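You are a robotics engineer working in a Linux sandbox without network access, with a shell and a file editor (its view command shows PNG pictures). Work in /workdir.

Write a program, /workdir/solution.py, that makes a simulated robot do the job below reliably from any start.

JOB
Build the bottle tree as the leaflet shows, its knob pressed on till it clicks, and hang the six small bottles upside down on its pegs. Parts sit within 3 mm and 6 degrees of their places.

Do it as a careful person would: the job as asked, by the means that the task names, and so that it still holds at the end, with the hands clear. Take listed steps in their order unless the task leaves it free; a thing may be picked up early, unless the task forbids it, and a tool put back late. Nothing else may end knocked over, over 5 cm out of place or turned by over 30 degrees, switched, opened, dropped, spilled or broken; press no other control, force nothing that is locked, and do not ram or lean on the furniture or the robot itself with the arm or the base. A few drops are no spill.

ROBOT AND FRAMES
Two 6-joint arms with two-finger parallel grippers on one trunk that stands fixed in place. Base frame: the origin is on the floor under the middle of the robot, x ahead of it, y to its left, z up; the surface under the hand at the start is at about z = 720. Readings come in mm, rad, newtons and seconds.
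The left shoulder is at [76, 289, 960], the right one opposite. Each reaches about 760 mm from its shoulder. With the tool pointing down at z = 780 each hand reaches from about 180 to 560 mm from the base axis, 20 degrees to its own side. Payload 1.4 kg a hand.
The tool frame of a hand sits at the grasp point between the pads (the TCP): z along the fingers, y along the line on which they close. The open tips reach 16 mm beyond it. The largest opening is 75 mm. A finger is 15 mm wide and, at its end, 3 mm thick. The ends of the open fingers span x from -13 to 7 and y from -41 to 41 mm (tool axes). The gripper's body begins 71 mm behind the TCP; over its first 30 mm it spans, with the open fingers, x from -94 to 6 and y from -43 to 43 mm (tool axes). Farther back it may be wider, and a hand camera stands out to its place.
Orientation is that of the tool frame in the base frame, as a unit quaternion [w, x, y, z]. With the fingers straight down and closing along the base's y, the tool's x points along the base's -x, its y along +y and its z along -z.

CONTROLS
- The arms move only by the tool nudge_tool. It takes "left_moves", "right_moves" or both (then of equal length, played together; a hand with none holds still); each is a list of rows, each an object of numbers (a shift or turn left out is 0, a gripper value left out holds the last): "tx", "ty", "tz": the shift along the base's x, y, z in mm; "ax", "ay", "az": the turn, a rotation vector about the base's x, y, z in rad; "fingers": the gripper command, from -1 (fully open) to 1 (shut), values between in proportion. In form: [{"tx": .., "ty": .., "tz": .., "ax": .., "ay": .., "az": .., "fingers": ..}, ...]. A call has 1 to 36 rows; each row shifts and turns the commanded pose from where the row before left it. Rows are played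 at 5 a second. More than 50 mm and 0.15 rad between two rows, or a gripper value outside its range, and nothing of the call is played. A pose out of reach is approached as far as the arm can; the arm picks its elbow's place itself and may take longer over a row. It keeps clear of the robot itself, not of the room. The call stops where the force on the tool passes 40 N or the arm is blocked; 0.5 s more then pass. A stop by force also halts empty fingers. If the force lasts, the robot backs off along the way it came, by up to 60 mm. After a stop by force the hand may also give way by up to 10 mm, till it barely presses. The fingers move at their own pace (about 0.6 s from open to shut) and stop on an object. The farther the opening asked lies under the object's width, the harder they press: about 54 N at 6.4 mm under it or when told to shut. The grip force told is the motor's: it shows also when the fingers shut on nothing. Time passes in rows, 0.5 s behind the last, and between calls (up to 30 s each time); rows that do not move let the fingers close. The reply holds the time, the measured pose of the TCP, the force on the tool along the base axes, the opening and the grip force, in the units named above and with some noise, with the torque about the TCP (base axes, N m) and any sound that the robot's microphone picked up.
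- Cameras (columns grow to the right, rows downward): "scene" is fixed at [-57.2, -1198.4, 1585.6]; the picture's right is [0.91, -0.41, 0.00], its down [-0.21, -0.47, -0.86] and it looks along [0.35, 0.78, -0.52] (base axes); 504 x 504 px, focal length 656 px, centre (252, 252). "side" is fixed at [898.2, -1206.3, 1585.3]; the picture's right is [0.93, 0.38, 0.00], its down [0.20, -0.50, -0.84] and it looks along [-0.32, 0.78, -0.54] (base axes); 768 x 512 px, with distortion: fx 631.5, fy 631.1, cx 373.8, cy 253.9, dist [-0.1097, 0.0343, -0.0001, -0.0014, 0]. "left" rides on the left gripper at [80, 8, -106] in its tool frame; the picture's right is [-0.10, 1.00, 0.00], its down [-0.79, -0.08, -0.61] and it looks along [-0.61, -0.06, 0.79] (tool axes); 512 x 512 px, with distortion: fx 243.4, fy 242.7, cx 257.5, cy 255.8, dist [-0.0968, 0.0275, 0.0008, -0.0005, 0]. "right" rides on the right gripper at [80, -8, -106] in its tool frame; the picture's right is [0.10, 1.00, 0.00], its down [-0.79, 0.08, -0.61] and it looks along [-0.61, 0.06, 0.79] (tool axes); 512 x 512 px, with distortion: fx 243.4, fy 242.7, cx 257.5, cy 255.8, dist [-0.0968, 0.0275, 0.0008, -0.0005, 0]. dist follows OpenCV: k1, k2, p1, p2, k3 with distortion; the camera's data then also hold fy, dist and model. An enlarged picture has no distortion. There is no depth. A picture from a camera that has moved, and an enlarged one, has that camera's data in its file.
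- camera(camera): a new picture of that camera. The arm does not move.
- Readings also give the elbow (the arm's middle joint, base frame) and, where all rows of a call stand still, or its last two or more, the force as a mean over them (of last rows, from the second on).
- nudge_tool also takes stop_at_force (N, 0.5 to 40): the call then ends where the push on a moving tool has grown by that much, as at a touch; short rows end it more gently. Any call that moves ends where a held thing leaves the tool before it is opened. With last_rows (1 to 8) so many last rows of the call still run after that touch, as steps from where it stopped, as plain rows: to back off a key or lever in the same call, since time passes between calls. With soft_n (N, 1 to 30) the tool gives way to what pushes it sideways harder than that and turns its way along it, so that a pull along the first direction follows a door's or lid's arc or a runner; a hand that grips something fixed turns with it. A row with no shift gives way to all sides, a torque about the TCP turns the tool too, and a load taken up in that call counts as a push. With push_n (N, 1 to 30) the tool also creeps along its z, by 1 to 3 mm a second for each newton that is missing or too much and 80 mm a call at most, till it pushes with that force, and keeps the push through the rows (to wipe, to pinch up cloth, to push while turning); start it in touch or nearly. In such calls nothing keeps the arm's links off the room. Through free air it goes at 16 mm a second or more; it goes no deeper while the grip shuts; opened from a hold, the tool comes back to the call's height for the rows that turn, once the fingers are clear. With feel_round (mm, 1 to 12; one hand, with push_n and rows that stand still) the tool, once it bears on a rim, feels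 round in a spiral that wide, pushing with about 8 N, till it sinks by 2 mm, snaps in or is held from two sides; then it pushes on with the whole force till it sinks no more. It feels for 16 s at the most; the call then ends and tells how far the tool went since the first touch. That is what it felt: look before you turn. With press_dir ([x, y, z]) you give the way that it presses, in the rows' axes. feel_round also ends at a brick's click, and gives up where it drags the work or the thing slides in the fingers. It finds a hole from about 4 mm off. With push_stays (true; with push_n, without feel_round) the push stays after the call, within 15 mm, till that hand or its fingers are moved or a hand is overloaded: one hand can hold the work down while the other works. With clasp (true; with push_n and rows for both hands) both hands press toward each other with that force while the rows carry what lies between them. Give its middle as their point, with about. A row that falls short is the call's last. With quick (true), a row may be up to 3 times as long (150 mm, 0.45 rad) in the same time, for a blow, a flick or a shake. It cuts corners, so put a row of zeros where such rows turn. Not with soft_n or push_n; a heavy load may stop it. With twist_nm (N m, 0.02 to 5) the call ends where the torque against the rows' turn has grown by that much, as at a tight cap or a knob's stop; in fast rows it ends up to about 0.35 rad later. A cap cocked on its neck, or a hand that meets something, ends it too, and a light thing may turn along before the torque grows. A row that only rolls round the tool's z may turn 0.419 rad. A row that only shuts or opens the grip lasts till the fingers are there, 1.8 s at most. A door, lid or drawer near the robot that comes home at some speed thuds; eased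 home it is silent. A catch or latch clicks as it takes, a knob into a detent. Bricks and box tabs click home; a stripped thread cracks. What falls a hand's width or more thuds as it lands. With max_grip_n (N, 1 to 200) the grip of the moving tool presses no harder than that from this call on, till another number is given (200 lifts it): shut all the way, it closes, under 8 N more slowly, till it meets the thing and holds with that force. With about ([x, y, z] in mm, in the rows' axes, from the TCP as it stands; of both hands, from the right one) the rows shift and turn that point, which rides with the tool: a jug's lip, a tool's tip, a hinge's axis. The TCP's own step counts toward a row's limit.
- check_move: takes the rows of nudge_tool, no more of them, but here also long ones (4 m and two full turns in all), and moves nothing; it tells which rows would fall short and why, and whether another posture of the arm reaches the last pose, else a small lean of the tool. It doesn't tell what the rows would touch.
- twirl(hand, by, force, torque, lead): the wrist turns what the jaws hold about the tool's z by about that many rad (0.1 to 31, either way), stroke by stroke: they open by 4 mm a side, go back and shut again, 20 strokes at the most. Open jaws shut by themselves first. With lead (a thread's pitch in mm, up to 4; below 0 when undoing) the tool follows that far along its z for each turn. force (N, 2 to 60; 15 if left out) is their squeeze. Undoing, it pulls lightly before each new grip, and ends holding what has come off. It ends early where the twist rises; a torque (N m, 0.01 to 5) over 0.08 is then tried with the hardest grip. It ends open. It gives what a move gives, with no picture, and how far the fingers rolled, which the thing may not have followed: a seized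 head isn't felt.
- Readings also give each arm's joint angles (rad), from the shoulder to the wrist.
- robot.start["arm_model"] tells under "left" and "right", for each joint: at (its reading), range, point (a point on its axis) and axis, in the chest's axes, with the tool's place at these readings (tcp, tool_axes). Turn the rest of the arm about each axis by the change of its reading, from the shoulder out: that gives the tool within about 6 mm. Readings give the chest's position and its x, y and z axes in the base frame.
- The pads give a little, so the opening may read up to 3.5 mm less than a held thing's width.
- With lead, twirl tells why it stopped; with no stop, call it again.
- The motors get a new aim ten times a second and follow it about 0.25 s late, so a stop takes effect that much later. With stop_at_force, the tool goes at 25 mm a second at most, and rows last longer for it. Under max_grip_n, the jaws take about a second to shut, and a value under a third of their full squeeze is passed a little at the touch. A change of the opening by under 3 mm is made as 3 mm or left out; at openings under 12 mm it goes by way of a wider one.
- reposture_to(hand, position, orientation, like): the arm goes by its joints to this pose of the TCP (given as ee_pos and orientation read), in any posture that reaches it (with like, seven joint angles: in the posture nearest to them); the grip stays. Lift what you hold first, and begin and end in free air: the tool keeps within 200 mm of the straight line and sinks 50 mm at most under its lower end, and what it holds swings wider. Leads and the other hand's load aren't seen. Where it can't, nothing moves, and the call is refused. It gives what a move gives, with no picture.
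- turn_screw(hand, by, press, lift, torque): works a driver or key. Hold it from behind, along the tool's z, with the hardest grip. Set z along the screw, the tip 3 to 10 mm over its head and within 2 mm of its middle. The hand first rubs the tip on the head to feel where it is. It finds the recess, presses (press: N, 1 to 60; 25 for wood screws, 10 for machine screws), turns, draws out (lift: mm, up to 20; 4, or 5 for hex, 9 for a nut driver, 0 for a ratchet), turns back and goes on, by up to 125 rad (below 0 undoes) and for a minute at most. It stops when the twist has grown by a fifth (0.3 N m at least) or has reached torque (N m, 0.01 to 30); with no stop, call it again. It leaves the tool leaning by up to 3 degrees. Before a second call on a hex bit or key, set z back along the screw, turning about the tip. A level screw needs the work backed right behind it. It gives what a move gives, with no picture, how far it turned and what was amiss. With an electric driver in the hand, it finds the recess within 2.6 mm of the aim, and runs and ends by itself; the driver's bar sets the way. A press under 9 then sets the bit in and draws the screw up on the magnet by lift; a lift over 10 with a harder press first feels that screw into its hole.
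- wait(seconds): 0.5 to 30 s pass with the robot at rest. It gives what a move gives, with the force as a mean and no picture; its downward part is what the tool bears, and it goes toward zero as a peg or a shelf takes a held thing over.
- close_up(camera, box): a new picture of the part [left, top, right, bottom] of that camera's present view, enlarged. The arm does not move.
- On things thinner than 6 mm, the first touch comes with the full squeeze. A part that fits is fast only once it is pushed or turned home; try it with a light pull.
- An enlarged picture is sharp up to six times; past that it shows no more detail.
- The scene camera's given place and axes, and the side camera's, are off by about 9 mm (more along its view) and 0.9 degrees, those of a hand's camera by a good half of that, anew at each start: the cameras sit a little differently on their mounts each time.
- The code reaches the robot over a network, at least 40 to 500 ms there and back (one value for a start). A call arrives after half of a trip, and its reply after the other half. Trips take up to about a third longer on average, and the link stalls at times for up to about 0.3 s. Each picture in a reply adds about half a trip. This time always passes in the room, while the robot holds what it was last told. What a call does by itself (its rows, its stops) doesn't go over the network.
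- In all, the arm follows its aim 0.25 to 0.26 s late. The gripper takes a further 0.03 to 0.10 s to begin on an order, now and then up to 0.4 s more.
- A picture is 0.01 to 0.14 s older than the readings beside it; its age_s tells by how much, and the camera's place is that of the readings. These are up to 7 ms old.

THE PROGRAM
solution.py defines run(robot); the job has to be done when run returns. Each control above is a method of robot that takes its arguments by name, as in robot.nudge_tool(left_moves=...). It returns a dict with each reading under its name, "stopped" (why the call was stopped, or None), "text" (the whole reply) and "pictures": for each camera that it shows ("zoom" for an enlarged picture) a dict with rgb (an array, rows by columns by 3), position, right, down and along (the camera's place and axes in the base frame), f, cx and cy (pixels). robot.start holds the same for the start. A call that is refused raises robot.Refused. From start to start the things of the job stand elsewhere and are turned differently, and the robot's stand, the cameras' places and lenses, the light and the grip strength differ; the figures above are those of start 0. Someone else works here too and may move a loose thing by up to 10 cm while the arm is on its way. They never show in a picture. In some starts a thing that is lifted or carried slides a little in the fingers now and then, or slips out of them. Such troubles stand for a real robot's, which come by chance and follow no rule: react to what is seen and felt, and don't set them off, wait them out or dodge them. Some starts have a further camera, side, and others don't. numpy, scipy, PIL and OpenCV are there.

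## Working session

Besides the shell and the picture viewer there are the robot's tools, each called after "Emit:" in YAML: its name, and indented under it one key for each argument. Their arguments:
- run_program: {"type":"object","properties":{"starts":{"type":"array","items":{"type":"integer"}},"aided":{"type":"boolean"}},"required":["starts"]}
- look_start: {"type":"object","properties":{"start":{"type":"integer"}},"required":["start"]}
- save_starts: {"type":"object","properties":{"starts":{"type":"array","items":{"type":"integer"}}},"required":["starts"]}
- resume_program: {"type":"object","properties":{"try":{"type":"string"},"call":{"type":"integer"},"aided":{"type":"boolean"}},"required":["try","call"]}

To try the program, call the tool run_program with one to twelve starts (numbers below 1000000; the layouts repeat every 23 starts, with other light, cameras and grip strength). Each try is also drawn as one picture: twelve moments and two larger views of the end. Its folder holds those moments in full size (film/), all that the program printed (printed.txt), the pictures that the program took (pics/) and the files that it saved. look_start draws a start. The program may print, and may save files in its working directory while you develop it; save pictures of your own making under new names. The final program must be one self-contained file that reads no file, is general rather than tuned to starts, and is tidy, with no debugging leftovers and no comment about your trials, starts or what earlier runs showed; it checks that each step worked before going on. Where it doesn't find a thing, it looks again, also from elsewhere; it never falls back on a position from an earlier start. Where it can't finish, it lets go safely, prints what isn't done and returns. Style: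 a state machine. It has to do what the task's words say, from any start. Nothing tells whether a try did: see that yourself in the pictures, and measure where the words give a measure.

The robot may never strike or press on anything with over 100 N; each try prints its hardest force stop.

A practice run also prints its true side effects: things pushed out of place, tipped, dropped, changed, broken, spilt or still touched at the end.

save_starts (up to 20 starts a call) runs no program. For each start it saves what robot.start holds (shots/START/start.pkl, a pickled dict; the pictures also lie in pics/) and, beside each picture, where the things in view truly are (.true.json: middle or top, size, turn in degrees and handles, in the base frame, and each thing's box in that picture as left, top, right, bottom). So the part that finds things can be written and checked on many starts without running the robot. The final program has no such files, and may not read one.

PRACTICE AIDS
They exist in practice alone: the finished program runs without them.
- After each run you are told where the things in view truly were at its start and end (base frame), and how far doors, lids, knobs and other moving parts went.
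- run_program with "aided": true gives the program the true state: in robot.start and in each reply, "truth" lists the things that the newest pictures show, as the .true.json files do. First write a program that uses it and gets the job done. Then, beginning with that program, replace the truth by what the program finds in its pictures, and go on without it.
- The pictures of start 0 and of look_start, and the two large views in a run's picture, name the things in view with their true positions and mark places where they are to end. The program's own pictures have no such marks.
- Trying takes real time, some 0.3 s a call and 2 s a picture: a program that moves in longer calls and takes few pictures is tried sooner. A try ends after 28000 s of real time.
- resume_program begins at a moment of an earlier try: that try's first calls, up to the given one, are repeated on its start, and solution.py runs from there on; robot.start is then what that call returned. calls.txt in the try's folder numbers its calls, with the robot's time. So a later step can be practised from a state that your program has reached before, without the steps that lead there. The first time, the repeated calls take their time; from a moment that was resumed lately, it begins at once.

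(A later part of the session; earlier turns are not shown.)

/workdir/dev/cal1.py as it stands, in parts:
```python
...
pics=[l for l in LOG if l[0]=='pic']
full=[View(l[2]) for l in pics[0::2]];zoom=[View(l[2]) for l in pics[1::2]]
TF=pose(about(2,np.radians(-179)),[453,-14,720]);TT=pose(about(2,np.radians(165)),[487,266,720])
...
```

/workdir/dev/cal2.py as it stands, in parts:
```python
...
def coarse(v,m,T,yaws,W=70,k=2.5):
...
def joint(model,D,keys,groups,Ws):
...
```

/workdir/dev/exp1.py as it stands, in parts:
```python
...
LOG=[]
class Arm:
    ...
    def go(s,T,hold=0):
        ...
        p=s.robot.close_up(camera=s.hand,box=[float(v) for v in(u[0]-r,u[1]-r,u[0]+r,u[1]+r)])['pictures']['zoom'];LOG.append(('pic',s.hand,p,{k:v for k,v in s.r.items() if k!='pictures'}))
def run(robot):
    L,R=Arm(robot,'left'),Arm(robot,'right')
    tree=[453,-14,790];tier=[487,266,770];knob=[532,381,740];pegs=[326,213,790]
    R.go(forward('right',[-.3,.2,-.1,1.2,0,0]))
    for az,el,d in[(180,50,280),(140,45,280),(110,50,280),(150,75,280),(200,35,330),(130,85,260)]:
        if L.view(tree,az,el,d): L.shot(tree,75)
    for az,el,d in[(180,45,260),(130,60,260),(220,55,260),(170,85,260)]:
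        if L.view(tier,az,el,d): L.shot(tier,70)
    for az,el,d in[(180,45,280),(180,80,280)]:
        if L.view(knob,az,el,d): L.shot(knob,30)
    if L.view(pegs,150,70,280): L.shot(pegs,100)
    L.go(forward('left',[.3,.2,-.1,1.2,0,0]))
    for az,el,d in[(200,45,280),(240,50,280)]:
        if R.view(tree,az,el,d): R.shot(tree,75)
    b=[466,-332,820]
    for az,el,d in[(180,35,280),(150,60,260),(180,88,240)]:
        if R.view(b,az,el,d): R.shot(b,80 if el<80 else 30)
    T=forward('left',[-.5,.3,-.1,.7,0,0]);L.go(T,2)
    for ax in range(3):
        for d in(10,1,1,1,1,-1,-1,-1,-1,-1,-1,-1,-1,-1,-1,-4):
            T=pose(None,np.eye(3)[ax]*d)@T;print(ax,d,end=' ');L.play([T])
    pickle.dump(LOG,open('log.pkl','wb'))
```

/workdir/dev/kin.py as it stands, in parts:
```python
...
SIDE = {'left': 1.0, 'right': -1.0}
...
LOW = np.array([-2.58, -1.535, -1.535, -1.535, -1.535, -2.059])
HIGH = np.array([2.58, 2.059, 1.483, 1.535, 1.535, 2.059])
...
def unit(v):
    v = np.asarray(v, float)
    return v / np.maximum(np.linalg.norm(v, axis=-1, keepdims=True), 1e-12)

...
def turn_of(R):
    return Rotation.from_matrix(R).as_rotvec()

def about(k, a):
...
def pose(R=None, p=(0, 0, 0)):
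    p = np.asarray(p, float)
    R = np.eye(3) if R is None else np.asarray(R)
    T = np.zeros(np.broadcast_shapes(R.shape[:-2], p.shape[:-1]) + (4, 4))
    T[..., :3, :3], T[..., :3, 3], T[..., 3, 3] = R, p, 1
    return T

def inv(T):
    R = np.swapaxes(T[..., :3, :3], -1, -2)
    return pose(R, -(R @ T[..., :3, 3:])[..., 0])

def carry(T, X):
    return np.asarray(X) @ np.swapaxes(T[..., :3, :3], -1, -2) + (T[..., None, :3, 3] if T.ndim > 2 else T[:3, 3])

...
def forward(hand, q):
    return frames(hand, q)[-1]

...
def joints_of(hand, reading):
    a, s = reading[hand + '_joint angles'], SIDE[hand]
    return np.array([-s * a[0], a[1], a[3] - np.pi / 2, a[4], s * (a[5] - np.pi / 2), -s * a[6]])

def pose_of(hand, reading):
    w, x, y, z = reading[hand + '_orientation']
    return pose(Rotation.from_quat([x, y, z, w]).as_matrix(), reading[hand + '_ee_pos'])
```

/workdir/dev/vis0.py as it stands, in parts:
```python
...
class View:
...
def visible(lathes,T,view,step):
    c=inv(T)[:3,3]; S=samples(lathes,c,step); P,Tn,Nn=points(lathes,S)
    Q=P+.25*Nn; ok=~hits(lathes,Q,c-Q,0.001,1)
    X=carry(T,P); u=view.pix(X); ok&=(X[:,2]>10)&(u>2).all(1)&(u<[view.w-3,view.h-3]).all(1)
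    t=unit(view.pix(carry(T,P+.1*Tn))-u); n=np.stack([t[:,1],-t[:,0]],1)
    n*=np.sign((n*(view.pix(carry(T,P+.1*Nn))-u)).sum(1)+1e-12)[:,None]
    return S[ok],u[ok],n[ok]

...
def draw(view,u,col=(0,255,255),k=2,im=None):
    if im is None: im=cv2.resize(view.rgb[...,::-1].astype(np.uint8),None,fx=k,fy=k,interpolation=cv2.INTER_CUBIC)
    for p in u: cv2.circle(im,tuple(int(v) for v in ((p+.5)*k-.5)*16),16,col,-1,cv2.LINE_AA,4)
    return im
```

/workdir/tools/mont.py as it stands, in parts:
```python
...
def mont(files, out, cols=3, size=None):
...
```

View /workdir/tmp/m1.png

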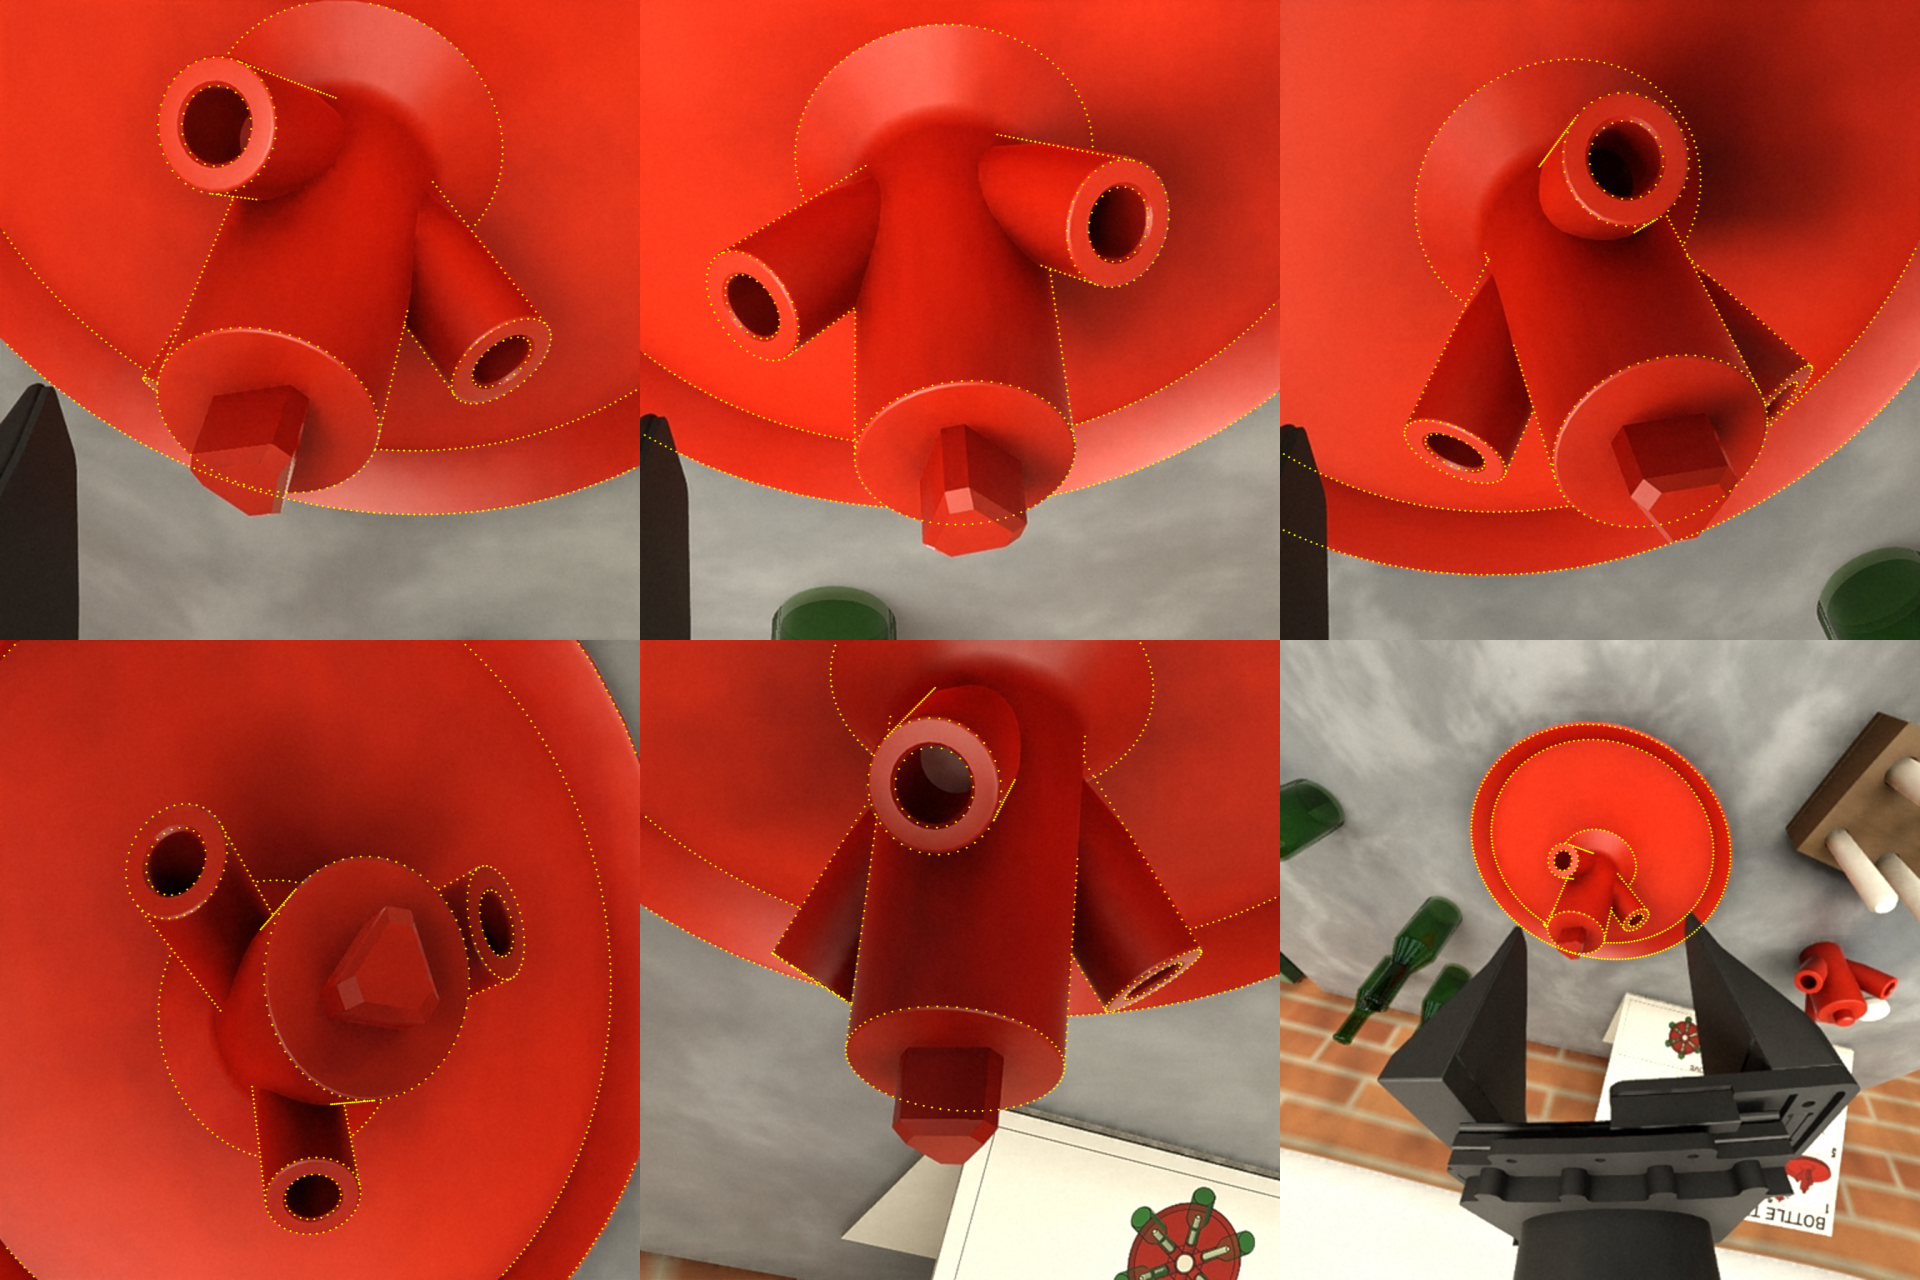

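View /workdir/tmp/m2.png

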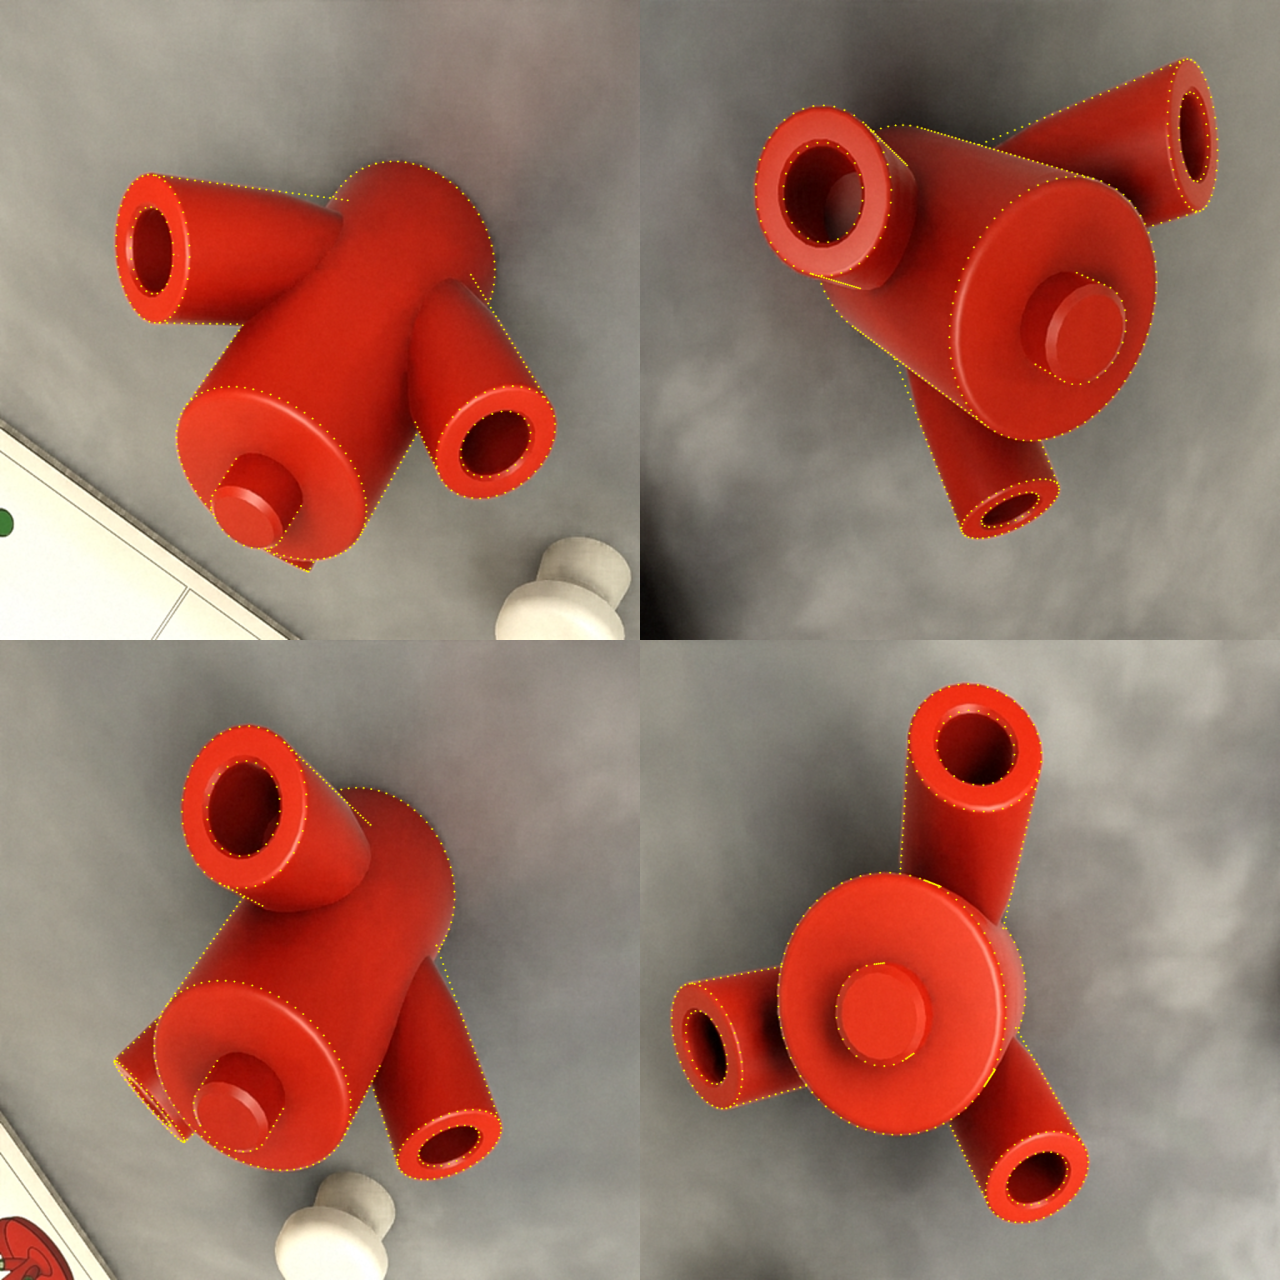

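```bash
cd /workdir; cat > dev/cal3.py <<'E'
from cal2 import *
D,TG,TG2=pickle.load(open('/workdir/tmp/cal2.pkl','rb'))
D.update(rr=8,tl=30,ch=.8,ci=1,dep=30,cc=1.2,rc=24.3,ro=13.5,ri=7.8,sc=1.5)
def sockets(D,mr,mz):
    t=np.radians(D['tilt']);L=[]
    for k in range(3):
        F=pose(about(2,k*2*np.pi/3))@pose(about(1,t),[mr,0,mz])
        L.append((F,[(0,-58),(D['rr'],-58),(D['ro'],-D['tl']),(D['ro'],-D['ch']),(D['ro']-D['ch'],0),(D['ri']+D['ci'],0),(D['ri'],-D['ci']),(D['ri'],-D['dep']),(0,-D['dep'])],[3,6,7]))
    return L
def foot(D):
    return [(pose(),[(0,0),(D['rb'],0),(D['rt'],D['ht']),(D['rt']-D['wall'],D['ht']),(D['rb']-D['wall'],D['fl']),(D['sk'],D['fl']),(D['rc'],D['skh']),(D['rc'],D['hc']-D['cc']),(D['rc']-D['cc'],D['hc']),(0,D['hc'])],[4,5,7])]+sockets(D,D['mr'],D['mz'])
def tier(D):
    return [(pose(),[(0,0),(D['trc']-1,0),(D['trc'],1),(D['trc'],D['thc']-D['cc']),(D['trc']-D['cc'],D['thc']),(D['sr'],D['thc']),(D['sr'],D['sh']-D['sc']),(D['sr']-D['sc'],D['sh']),(0,D['sh'])],[3,5,6])]+sockets(D,D['tmr'],D['tmz'])
if __name__=='__main__':
    G=[[[zoom[i],full[i]],T] for i,T in zip([0,1,2,3,4,5,12,13],TG)]
    G2=[[[zoom[i]],T] for i,T in zip([6,7,8,9],TG2)]
    D=joint(tier,D,['trc','thc','tmr','tmz','sr','sh','rr','tl','tilt','ro','ri'],G2,[8,5,3,2,2])
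    D=joint(foot,D,['rb','ht','fl','sk','rc','hc','tilt','mr','mz','ro','ri','dep'],G,[6,4,3,2,2])
    mont([draw(g[0][0],visible(foot(D),g[1],g[0][0],2)[1]) for g in (G[4],G[6])]+[draw(g[0][0],visible(tier(D),g[1],g[0][0],2)[1]) for g in G2[:2]],'/workdir/tmp/m2.png',2,800)
    pickle.dump((D,[g[1] for g in G],[g[1] for g in G2]),open('/workdir/tmp/cal3.pkl','wb'))
    for gs,Tw,ids in((G,TF@pose(about(2,np.radians(30))),[0,1,2,3,4,5,12,13]),(G2,TT@pose(about(2,np.radians(-30))),[6,7,8,9])):
      for g,i in zip(gs,ids):
        C=Tw@inv(g[1]);v=g[0][0];h=pics[2*i][1];M=pose_of(h,pics[2*i][3]);E=inv(M)@C@inv(v.T)@M
        print(i,h,joints_of(h,pics[2*i][3]),'tool err',np.degrees(turn_of(E[:3,:3])),E[:3,3],'world',np.degrees(turn_of(C[:3,:3]@v.T[:3,:3].T)),C[:3,3]-v.T[:3,3])
E
time python3 dev/cal3.py | sed 's/np.float64//g'
```

```text
8 0.66 {'trc': (24.39), 'thc': (84.78), 'tmr': (49.0), 'tmz': (66.91), 'sr': (8.98), 'sh': (98.58), 'rr': (8.03), 'tl': (30.02), 'tilt': (37.44), 'ro': (13.5), 'ri': (7.73)}
5 0.39 {'trc': (24.29), 'thc': (86.12), 'tmr': (49.01), 'tmz': (67.38), 'sr': (9.0), 'sh': (98.58), 'rr': (10.16), 'tl': (30.86), 'tilt': (38.18), 'ro': (13.45), 'ri': (7.62)}
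3 0.32 {'trc': (24.38), 'thc': (85.77), 'tmr': (49.13), 'tmz': (66.85), 'sr': (9.05), 'sh': (98.13), 'rr': (10.31), 'tl': (30.99), 'tilt': (38.29), 'ro': (13.47), 'ri': (7.62)}
2 0.29 {'trc': (24.32), 'thc': (85.65), 'tmr': (49.03), 'tmz': (66.74), 'sr': (9.04), 'sh': (97.97), 'rr': (10.09), 'tl': (32.27), 'tilt': (38.41), 'ro': (13.45), 'ri': (7.61)}
2 0.29 {'trc': (24.13), 'thc': (84.96), 'tmr': (48.66), 'tmz': (66.17), 'sr': (8.97), 'sh': (97.16), 'rr': (9.95), 'tl': (31.9), 'tilt': (38.44), 'ro': (13.34), 'ri': (7.55)}
6 0.3 {'rb': (119.57), 'ht': (22.23), 'fl': (4.88), 'sk': (40.37), 'rc': (24.15), 'hc': (110.41), 'tilt': (37.52), 'mr': (48.82), 'mz': (73.73), 'ro': (13.38), 'ri': (7.6), 'dep': (28.39)}
4 0.28 {'rb': (119.57), 'ht': (22.19), 'fl': (4.88), 'sk': (40.37), 'rc': (24.16), 'hc': (110.47), 'tilt': (37.54), 'mr': (48.83), 'mz': (73.77), 'ro': (13.4), 'ri': (7.57), 'dep': (28.16)}
3 0.27 {'rb': (119.57), 'ht': (22.18), 'fl': (4.87), 'sk': (40.37), 'rc': (24.16), 'hc': (110.51), 'tilt': (37.59), 'mr': (48.84), 'mz': (73.76), 'ro': (13.41), 'ri': (7.56), 'dep': (28.17)}
2 0.26 {'rb': (119.58), 'ht': (22.24), 'fl': (4.94), 'sk': (40.38), 'rc': (24.17), 'hc': (110.61), 'tilt': (37.61), 'mr': (48.84), 'mz': (73.83), 'ro': (13.43), 'ri': (7.54), 'dep': (28.18)}
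2 0.26 {'rb': (119.57), 'ht': (22.24), 'fl': (4.95), 'sk': (40.38), 'rc': (24.17), 'hc': (110.62), 'tilt': (37.64), 'mr': (48.84), 'mz': (73.84), 'ro': (13.44), 'ri': (7.54), 'dep': (28.15)}
0 left [-0.69  0.45 -0.04  0.9   0.01 -1.06] tool err [-1.83 -1.77  3.56] [-5.08  3.38  2.58] world [ 3.04 -1.49 -2.77] [ 1.52  4.76 -5.39]
1 left [-0.67  0.45 -0.04  0.87  0.   -0.07] tool err [-1.99  0.74  3.6 ] [-1.9   1.68  1.23] world [ 2.85 -1.09 -2.86] [4.68 0.38 1.21]
2 left [-0.67  0.46 -0.08  0.88  0.01  0.73] tool err [-0.32  2.    3.49] [-2.12  0.41  0.49] world [ 2.8  -0.56 -2.85] [ 4.7  -5.04  4.5 ]
3 left [-1.    0.51 -0.18  1.01  0.24  1.33] tool err [1.24 2.43 3.55] [-0.53  1.34  0.8 ] world [ 3.62 -0.92 -2.46] [ 1.38 -9.81  3.48]
4 left [-1.04  0.51 -0.14  1.01  0.44 -1.57] tool err [-0.94 -2.84  4.06] [-5.95  0.49  3.91] world [ 3.95 -1.59 -2.71] [ 2.37  5.31 -7.09]
5 left [-0.38  0.7  -0.37  1.13 -0.34 -1.68] tool err [-0.55 -2.95  3.38] [-3.56  1.04  4.77] world [ 2.9  -1.48 -3.13] [-5.22 -2.81 -8.27]
12 right [ 0.74  0.42 -0.03  0.92 -0.18  0.32] tool err [-0.24 -0.85 -1.2 ] [ 1.96  2.35 -6.15] world [ 0.16 -0.75  1.28] [-4.5  -1.29  3.64]
13 right [ 0.66  0.42 -0.02  0.89 -0.07 -0.58] tool err [ 0.88 -0.71 -1.39] [-1.6   3.62 -6.44] world [ 0.01 -1.22  1.31] [-4.32  1.    4.76]
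6 left [ 0.18  0.01  0.7   0.23 -0.21 -0.66] tool err [-1.32 -0.48  3.43] [11.65 -4.41  3.29] world [ 3.11  0.25 -1.99] [ -3.78 -10.4   -6.22]
7 left [-0.11  0.01  0.64  0.52 -0.21  1.61] tool err [1.66 1.54 3.24] [-13.76  -3.6    4.16] world [ 2.93  0.56 -2.6 ] [  0.49 -17.75   2.5 ]
8 left [-0.1   0.03  0.55  0.55  0.27 -1.47] tool err [-0.31 -1.89  4.3 ] [ 9.44  3.81 -2.63] world [ 3.6   0.91 -2.89] [-9.17 -9.86 -7.12]
9 left [ 0.25  0.43  0.03  1.02 -0.16 -1.57] tool err [-0.63 -2.21  3.93] [8.7  8.75 4.75] world [ 2.46  0.63 -3.77] [ -9.03 -15.75  -6.9 ]
real	0m24.232s
user	0m30.387s
sys	0m0.441s
```

View /workdir/tmp/m2.png

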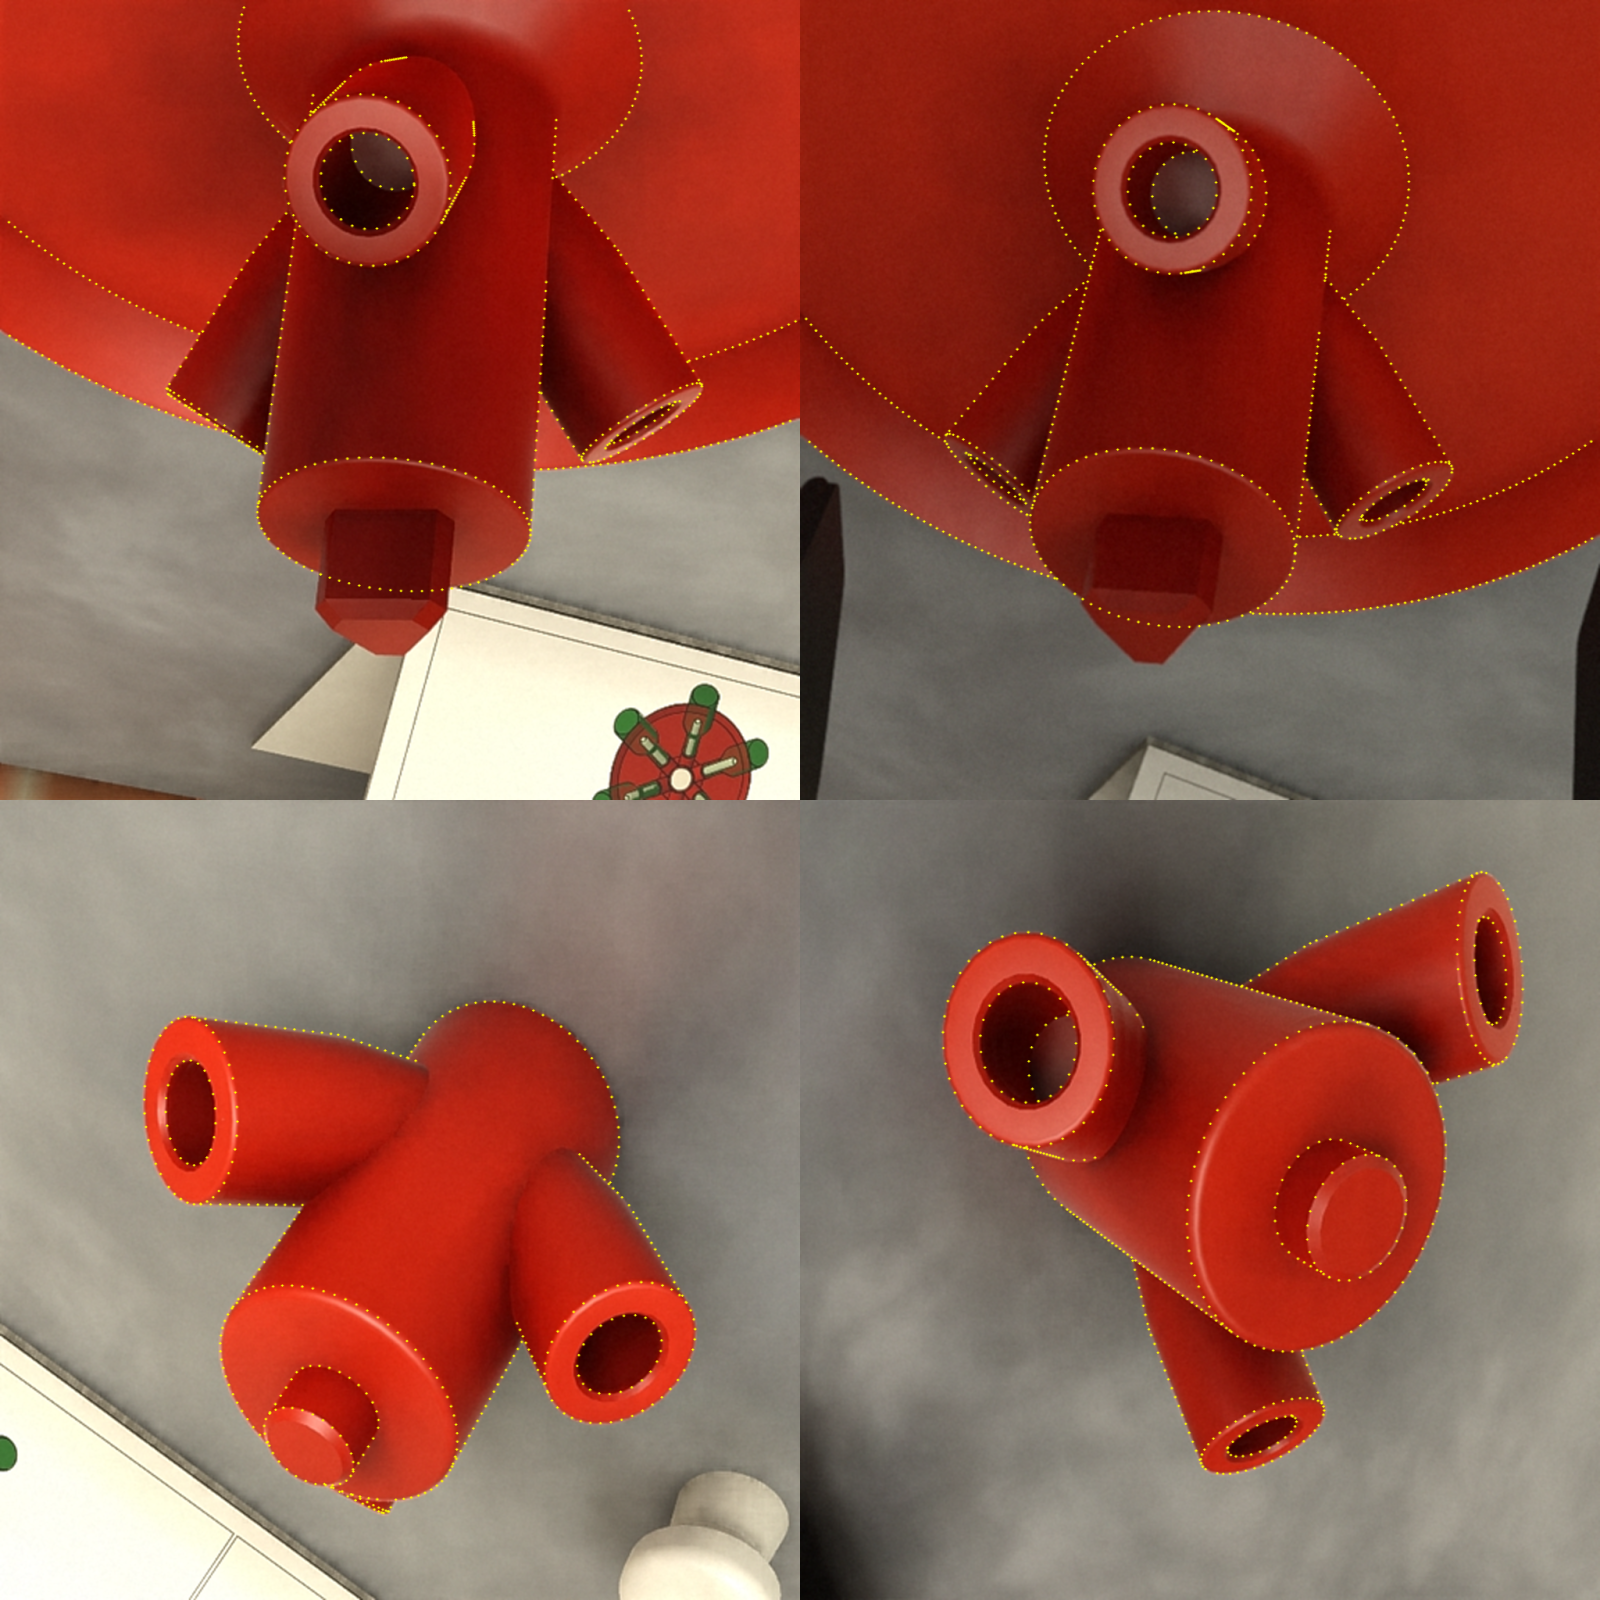

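```bash
cd /workdir; cat > dev/cal4.py <<'E'
from cal3 import *
import json
def load(f):
    p=json.load(open(f[:-4]+'.json'));p['rgb']=cv2.imread(f)[...,::-1];return View(p)
B=dict(r=26.5,h1=88,h2=115,rn=12.5,h3=153,rl=14,h4=156,rt=12.5,ri=9.5,kr=13,kh=20,kh2=24,kh3=32,kt=16,kw=12.5,pc=2,pr=7.5,pt=5.5)
def bottle(B): return [(pose(),[(0,0),(B['r']-2,0),(B['r'],2),(B['r'],B['h1']),(B['rn'],B['h2']),(B['rn'],B['h3']),(B['rl'],B['h4']),(B['rl'],158.5),(B['rt'],160),(B['ri'],160),(B['ri'],130),(0,130)],[9])]
def knob(B): return [(pose(),[(0,0),(B['kr'],0),(B['kw'],B['kh']),(20,B['kh2']),(20,B['kh3']),(B['kt']+2.5,34.8),(B['kt'],36),(0,36)],[])]
def pegs(B): return [(pose(None,[x,y,8]),[(0,32),(B['pr'],32),(B['pr'],115-B['pc']),(B['pt'],115),(0,115)],[3]) for x in(-50,0,50) for y in(-25,25)]
if __name__=='__main__':
    R='/workdir/runs/003_start0/pics/';ims=[]
    for m,keys,L in((bottle,['h1','h2','rn','h3','rl','h4'],[(load(R+'008_zoom.png'),[618,-531,720],0),(zoom[15],[466,-332,720],0),(zoom[14],[466,-332,720],0)]),
        (knob,['kr','kw','kh2','kh3','kt'],[(load(R+'004_zoom.png'),[648,152,720],0),(load(R+'006_zoom.png'),[648,152,720],0),(zoom[8],[532,381,720],0)]),
        (pegs,['pr','pc','pt'],[(load(R+'007_zoom.png'),[353,199,720],-89),(load(R+'011_zoom.png'),[353,199,720],-89),(zoom[11],[326,213,720],-95)])):
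        G=[[[v],coarse(v,m(B),pose(None,p),[y],W=90,k=2)[2]] for v,p,y in L]
        B=joint(m,B,[],G,[10,6]);B=joint(m,B,keys,G,[6,4,3,2])
        for g in G:
            v=g[0][0];u=visible(m(B),g[1],v,2)[1];im=draw(v,u,k=4);c=u.mean(0)*4;r=int(np.ptp(u,axis=0).max()*2.3)
            ims.append(cv2.resize(cv2.getRectSubPix(im,(2*r,2*r),tuple(c)),(600,600),interpolation=cv2.INTER_AREA))
    mont(ims,'/workdir/tmp/m1.png',3)
    # spigot top corners, back-projected from the top view
    D,TG,_=pickle.load(open('/workdir/tmp/cal3.pkl','rb'));v=zoom[5];T=TG[5]
    g=np.stack(np.meshgrid(np.linspace(-20,20,800),np.linspace(20,-20,800)),-1);out=[]
    for z in(130.7,127.7):
        u=v.pix(carry(T,np.concatenate([g,np.full((800,800,1),z)],-1))).astype(np.float32)
        im=cv2.remap(v.rgb[...,::-1],u[...,0],u[...,1],cv2.INTER_CUBIC).clip(0,255).astype(np.uint8)
        for k in range(0,800,100): im[k]=255;im[:,k]=255
        out.append(im)
    mont(out,'/workdir/tmp/m2.png',2,600)
E
time python3 dev/cal4.py | sed 's/np.float64//g'
```

```text
10 0.72 {}
6 0.54 {}
6 0.45 {'h1': (85.54), 'h2': (114.95), 'rn': (12.74), 'h3': (153.86), 'rl': (13.79), 'h4': (155.16)}
4 0.32 {'h1': (85.25), 'h2': (114.45), 'rn': (12.82), 'h3': (153.95), 'rl': (13.7), 'h4': (155.62)}
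3 0.28 {'h1': (85.08), 'h2': (114.57), 'rn': (12.82), 'h3': (155.0), 'rl': (13.68), 'h4': (155.27)}
2 0.26 {'h1': (84.72), 'h2': (114.46), 'rn': (12.81), 'h3': (155.0), 'rl': (13.67), 'h4': (155.26)}
10 0.5 {}
6 0.45 {}
6 0.3 {'kr': (14.34), 'kw': (13.33), 'kh2': (23.65), 'kh3': (30.46), 'kt': (15.12)}
4 0.21 {'kr': (14.7), 'kw': (13.15), 'kh2': (23.59), 'kh3': (30.5), 'kt': (14.96)}
3 0.11 {'kr': (15.0), 'kw': (13.0), 'kh2': (24.06), 'kh3': (31.41), 'kt': (15.48)}
2 0.09 {'kr': (14.97), 'kw': (12.93), 'kh2': (24.06), 'kh3': (31.39), 'kt': (15.36)}
10 0.45 {}
6 0.24 {}
6 0.13 {'pr': (7.55), 'pc': (4.07), 'pt': (5.07)}
4 0.11 {'pr': (7.55), 'pc': (4.32), 'pt': (5.04)}
3 0.1 {'pr': (7.55), 'pc': (4.31), 'pt': (5.03)}
2 0.1 {'pr': (7.55), 'pc': (4.29), 'pt': (5.02)}
real	0m5.835s
user	0m7.416s
sys	0m0.606s
```

View /workdir/tmp/m1.png

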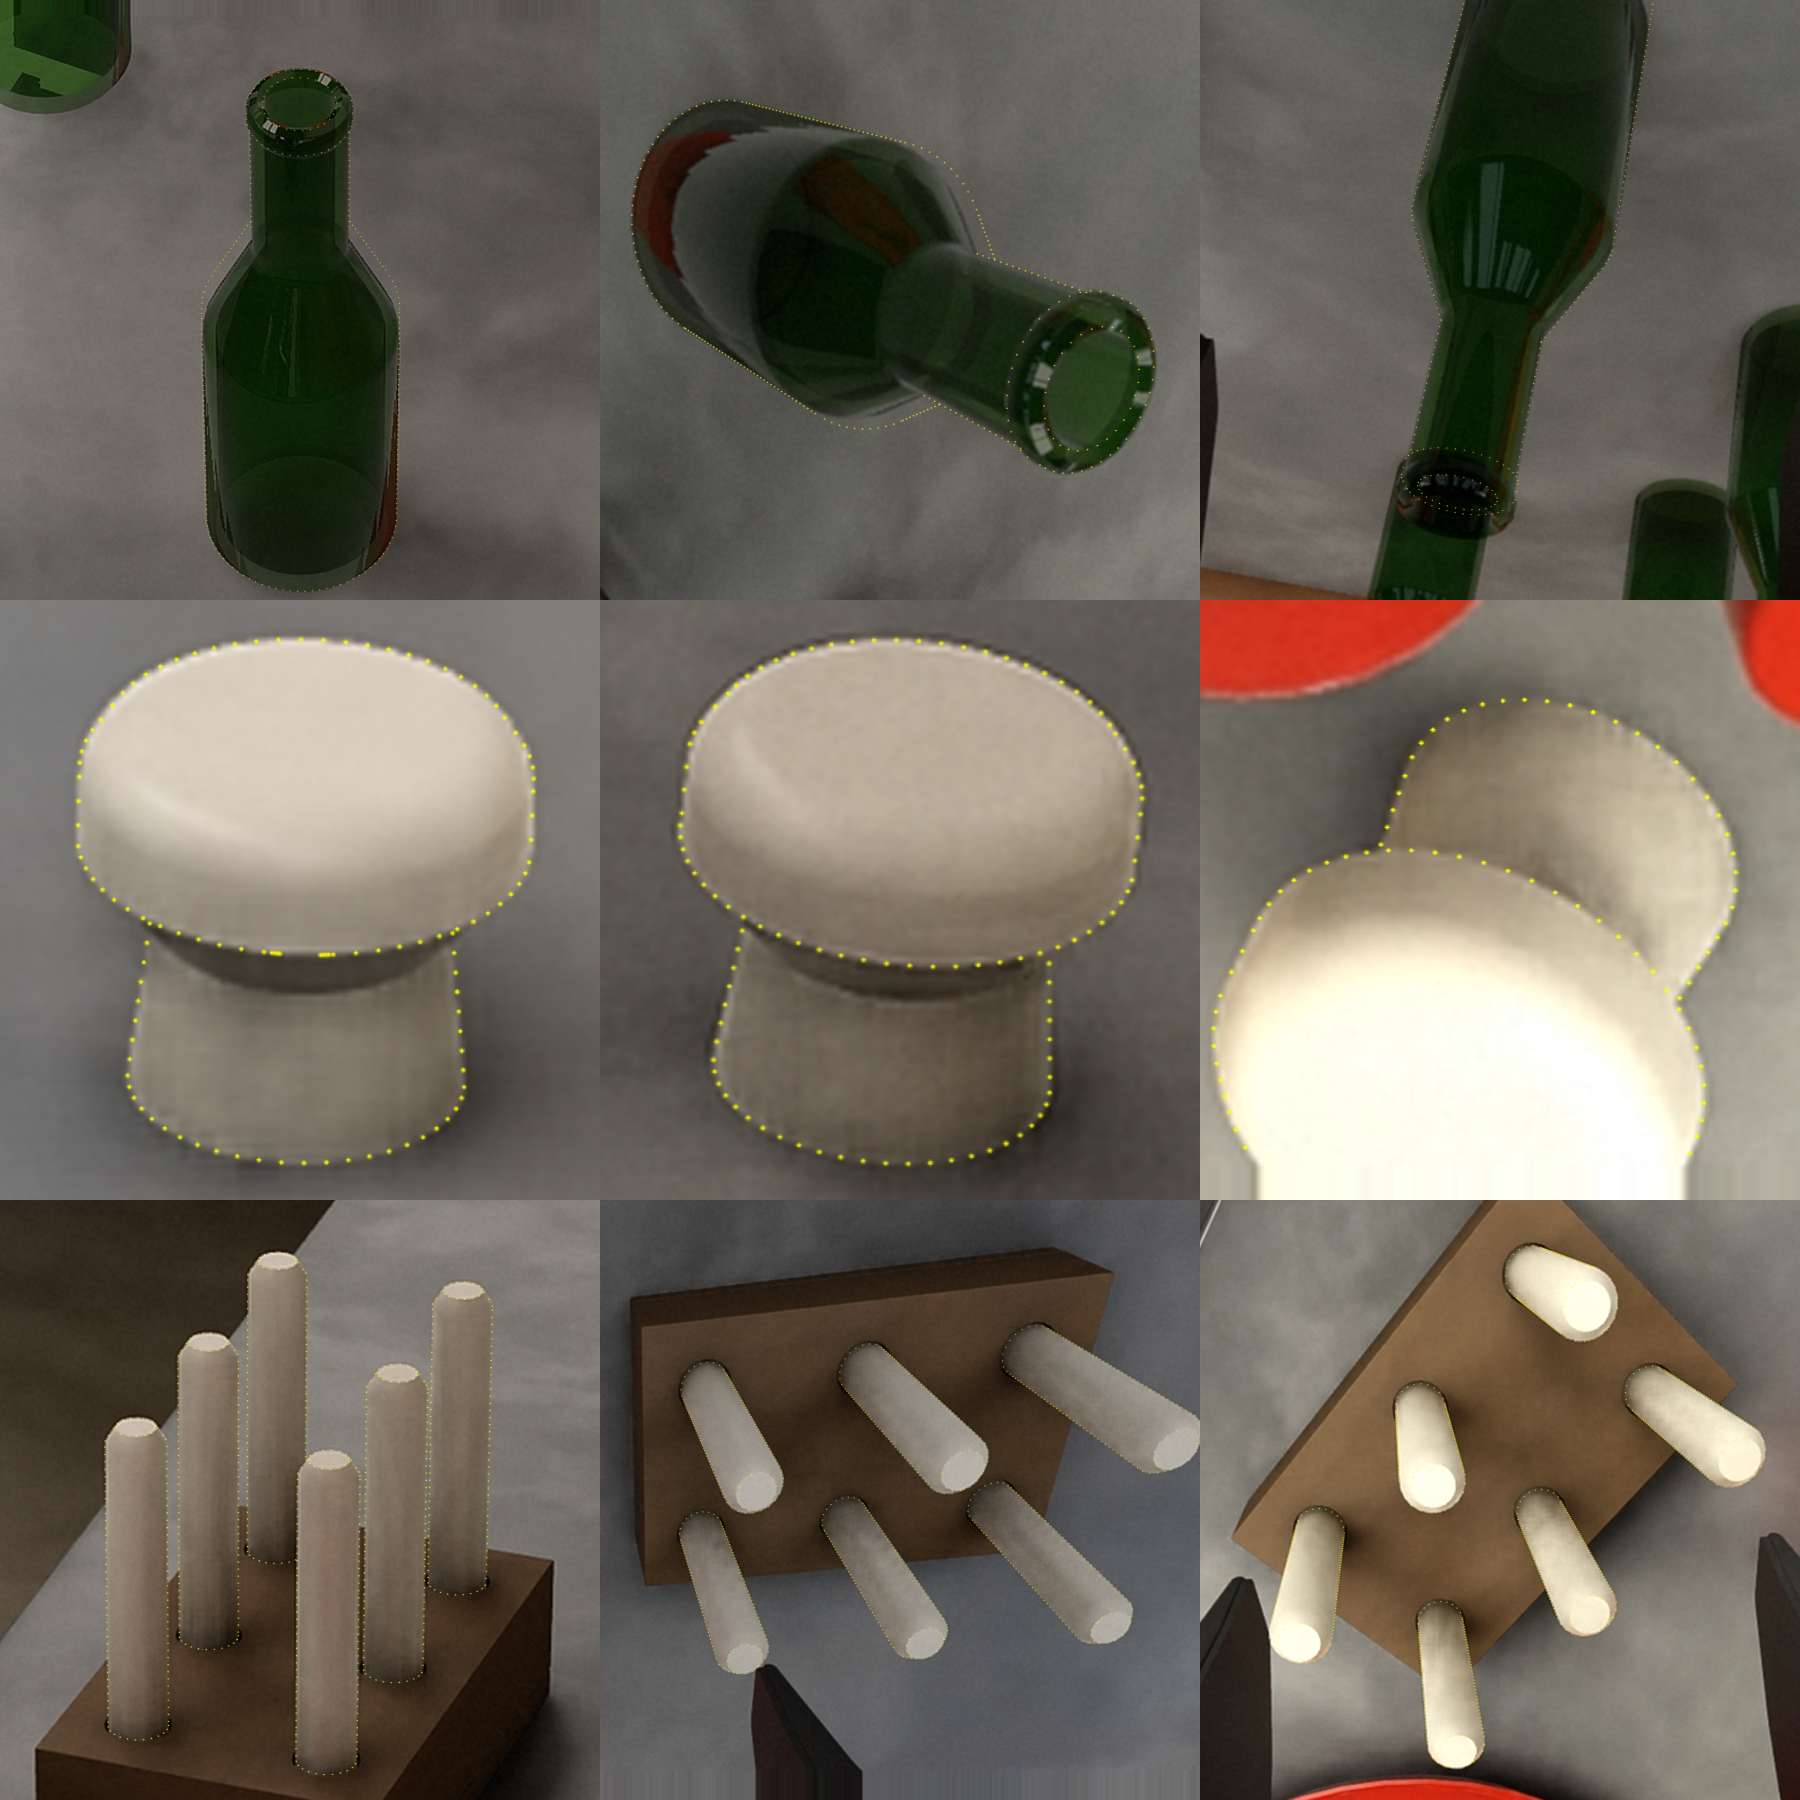

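View /workdir/tmp/m2.png

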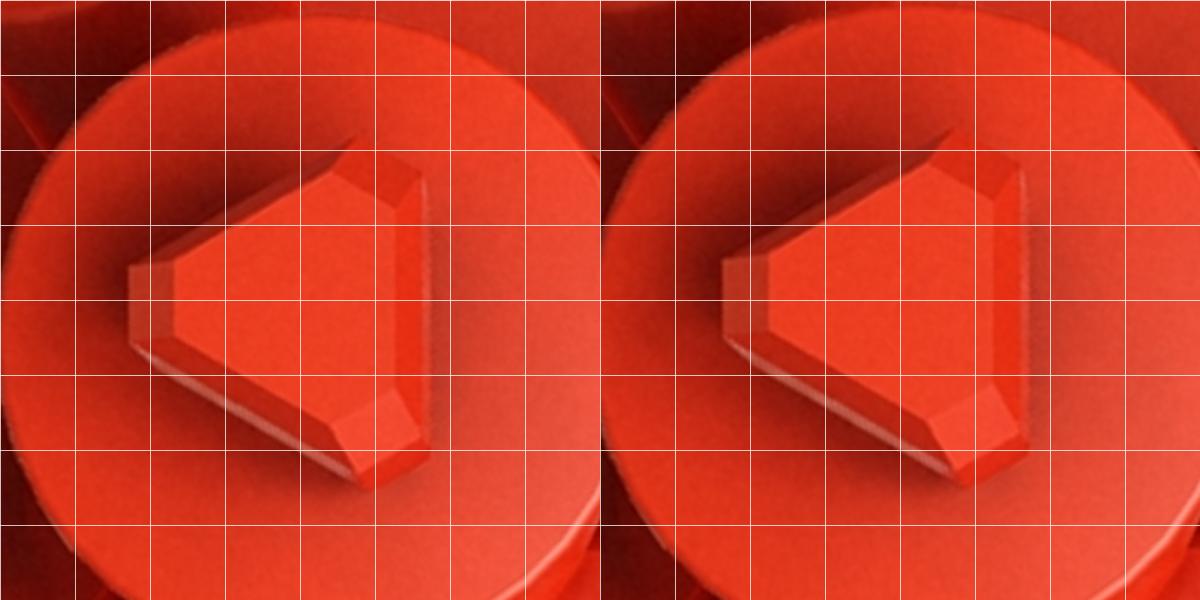

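```bash
cd /workdir
python3 - <<'E'
s=open('/workdir/dev/exp1.py').read()
s=s[:s.index('def run(robot)')]
s+='''
def run(robot):
    L,R=Arm(robot,'left'),Arm(robot,'right')
    R.go(forward('right',[-.5,.2,-.1,1.2,0,0]))
    cam=robot.start['pictures']['side'];c=cam['position'];rng=np.random.default_rng(0)
    Q=rng.uniform(LOW+.15,HIGH-.15,(300000,6));Q[:,0]=rng.uniform(-.6,.3,len(Q));Q[:,1]=rng.uniform(-.3,.6,len(Q));Q[:,2]=rng.uniform(-.5,.3,len(Q));T=forward('left',Q)
    ok=(T[:,2,3]>1000)&(T[:,2,3]<1250)&(T[:,0,3]>330)&(T[:,0,3]<620)&(T[:,2,0]>-.9);T=T[ok];ray=unit(c-T[:,:3,3])
    for ax,sg in((1,1),(1,-1),(0,1),(0,-1),(2,1)):
        k=np.argmax(sg*(T[:,:3,ax]*ray).sum(1));print(ax,sg,T[k,:3,ax]@ray[k]);L.go(T[k]);L.r=robot.wait(seconds=.5)
        M=pose_of('left',L.r);X=carry(M,[-20,0,-90])-c;X=np.array([X@cam[a] for a in('right','down','along')]);u=X[:2]/X[2]*cam['f']+[cam['cx'],cam['cy']];r=170*cam['f']/X[2]
        u=np.clip(u,r,np.array([768,512])-r)
        p=robot.close_up(camera='side',box=[float(v) for v in(u[0]-r,u[1]-r,u[0]+r,u[1]+r)])['pictures']['zoom'];LOG.append(('pic','left',p,{k:v for k,v in L.r.items() if k!='pictures'}))
    def tool(p,z,x):
        z=unit(z);y=unit(np.cross(z,x));return pose(np.stack([np.cross(y,z),y,z],1),p)
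    TL=tool([450,40,1100],[.5,-1,0],[0,0,-1]);L.go(TL)
    TR=tool([450,-200,1100],[.5,1,0],[0,0,-1]);R.go(TR)
    r=robot.check_move(right_moves=[dict(ty=10)]*26);print(r['text'])
    r=robot.check_move(right_moves=[dict(tz=60)]+[dict(ty=10)]*26);print(r['text'])
    r=robot.check_move(right_moves=[dict(tz=-200)]+[dict(tx=-10,ty=5)]*30);print(r['text'])
    r=robot.check_move(right_moves=[dict(ty=-100,tz=-150)]+[dict(tx=-10)]*35);print(r['text'])
    for h in SIDE: LOG.append(('pic',h,robot.camera(camera=h)['pictures'][h],{k:v for k,v in R.r.items() if k!='pictures'}))
    for f in(1,.5,0,-.5,-1):
        r=robot.nudge_tool(left_moves=[dict(fingers=f)]);print(f,r['t'],r['left_gripper_width'],r['left_grip_force'])
    pickle.dump(LOG,open('log.pkl','wb'))
'''
open('/workdir/solution.py','w').write(open('/workdir/dev/kin.py').read()+s)
E
```

```text
(no output)
```

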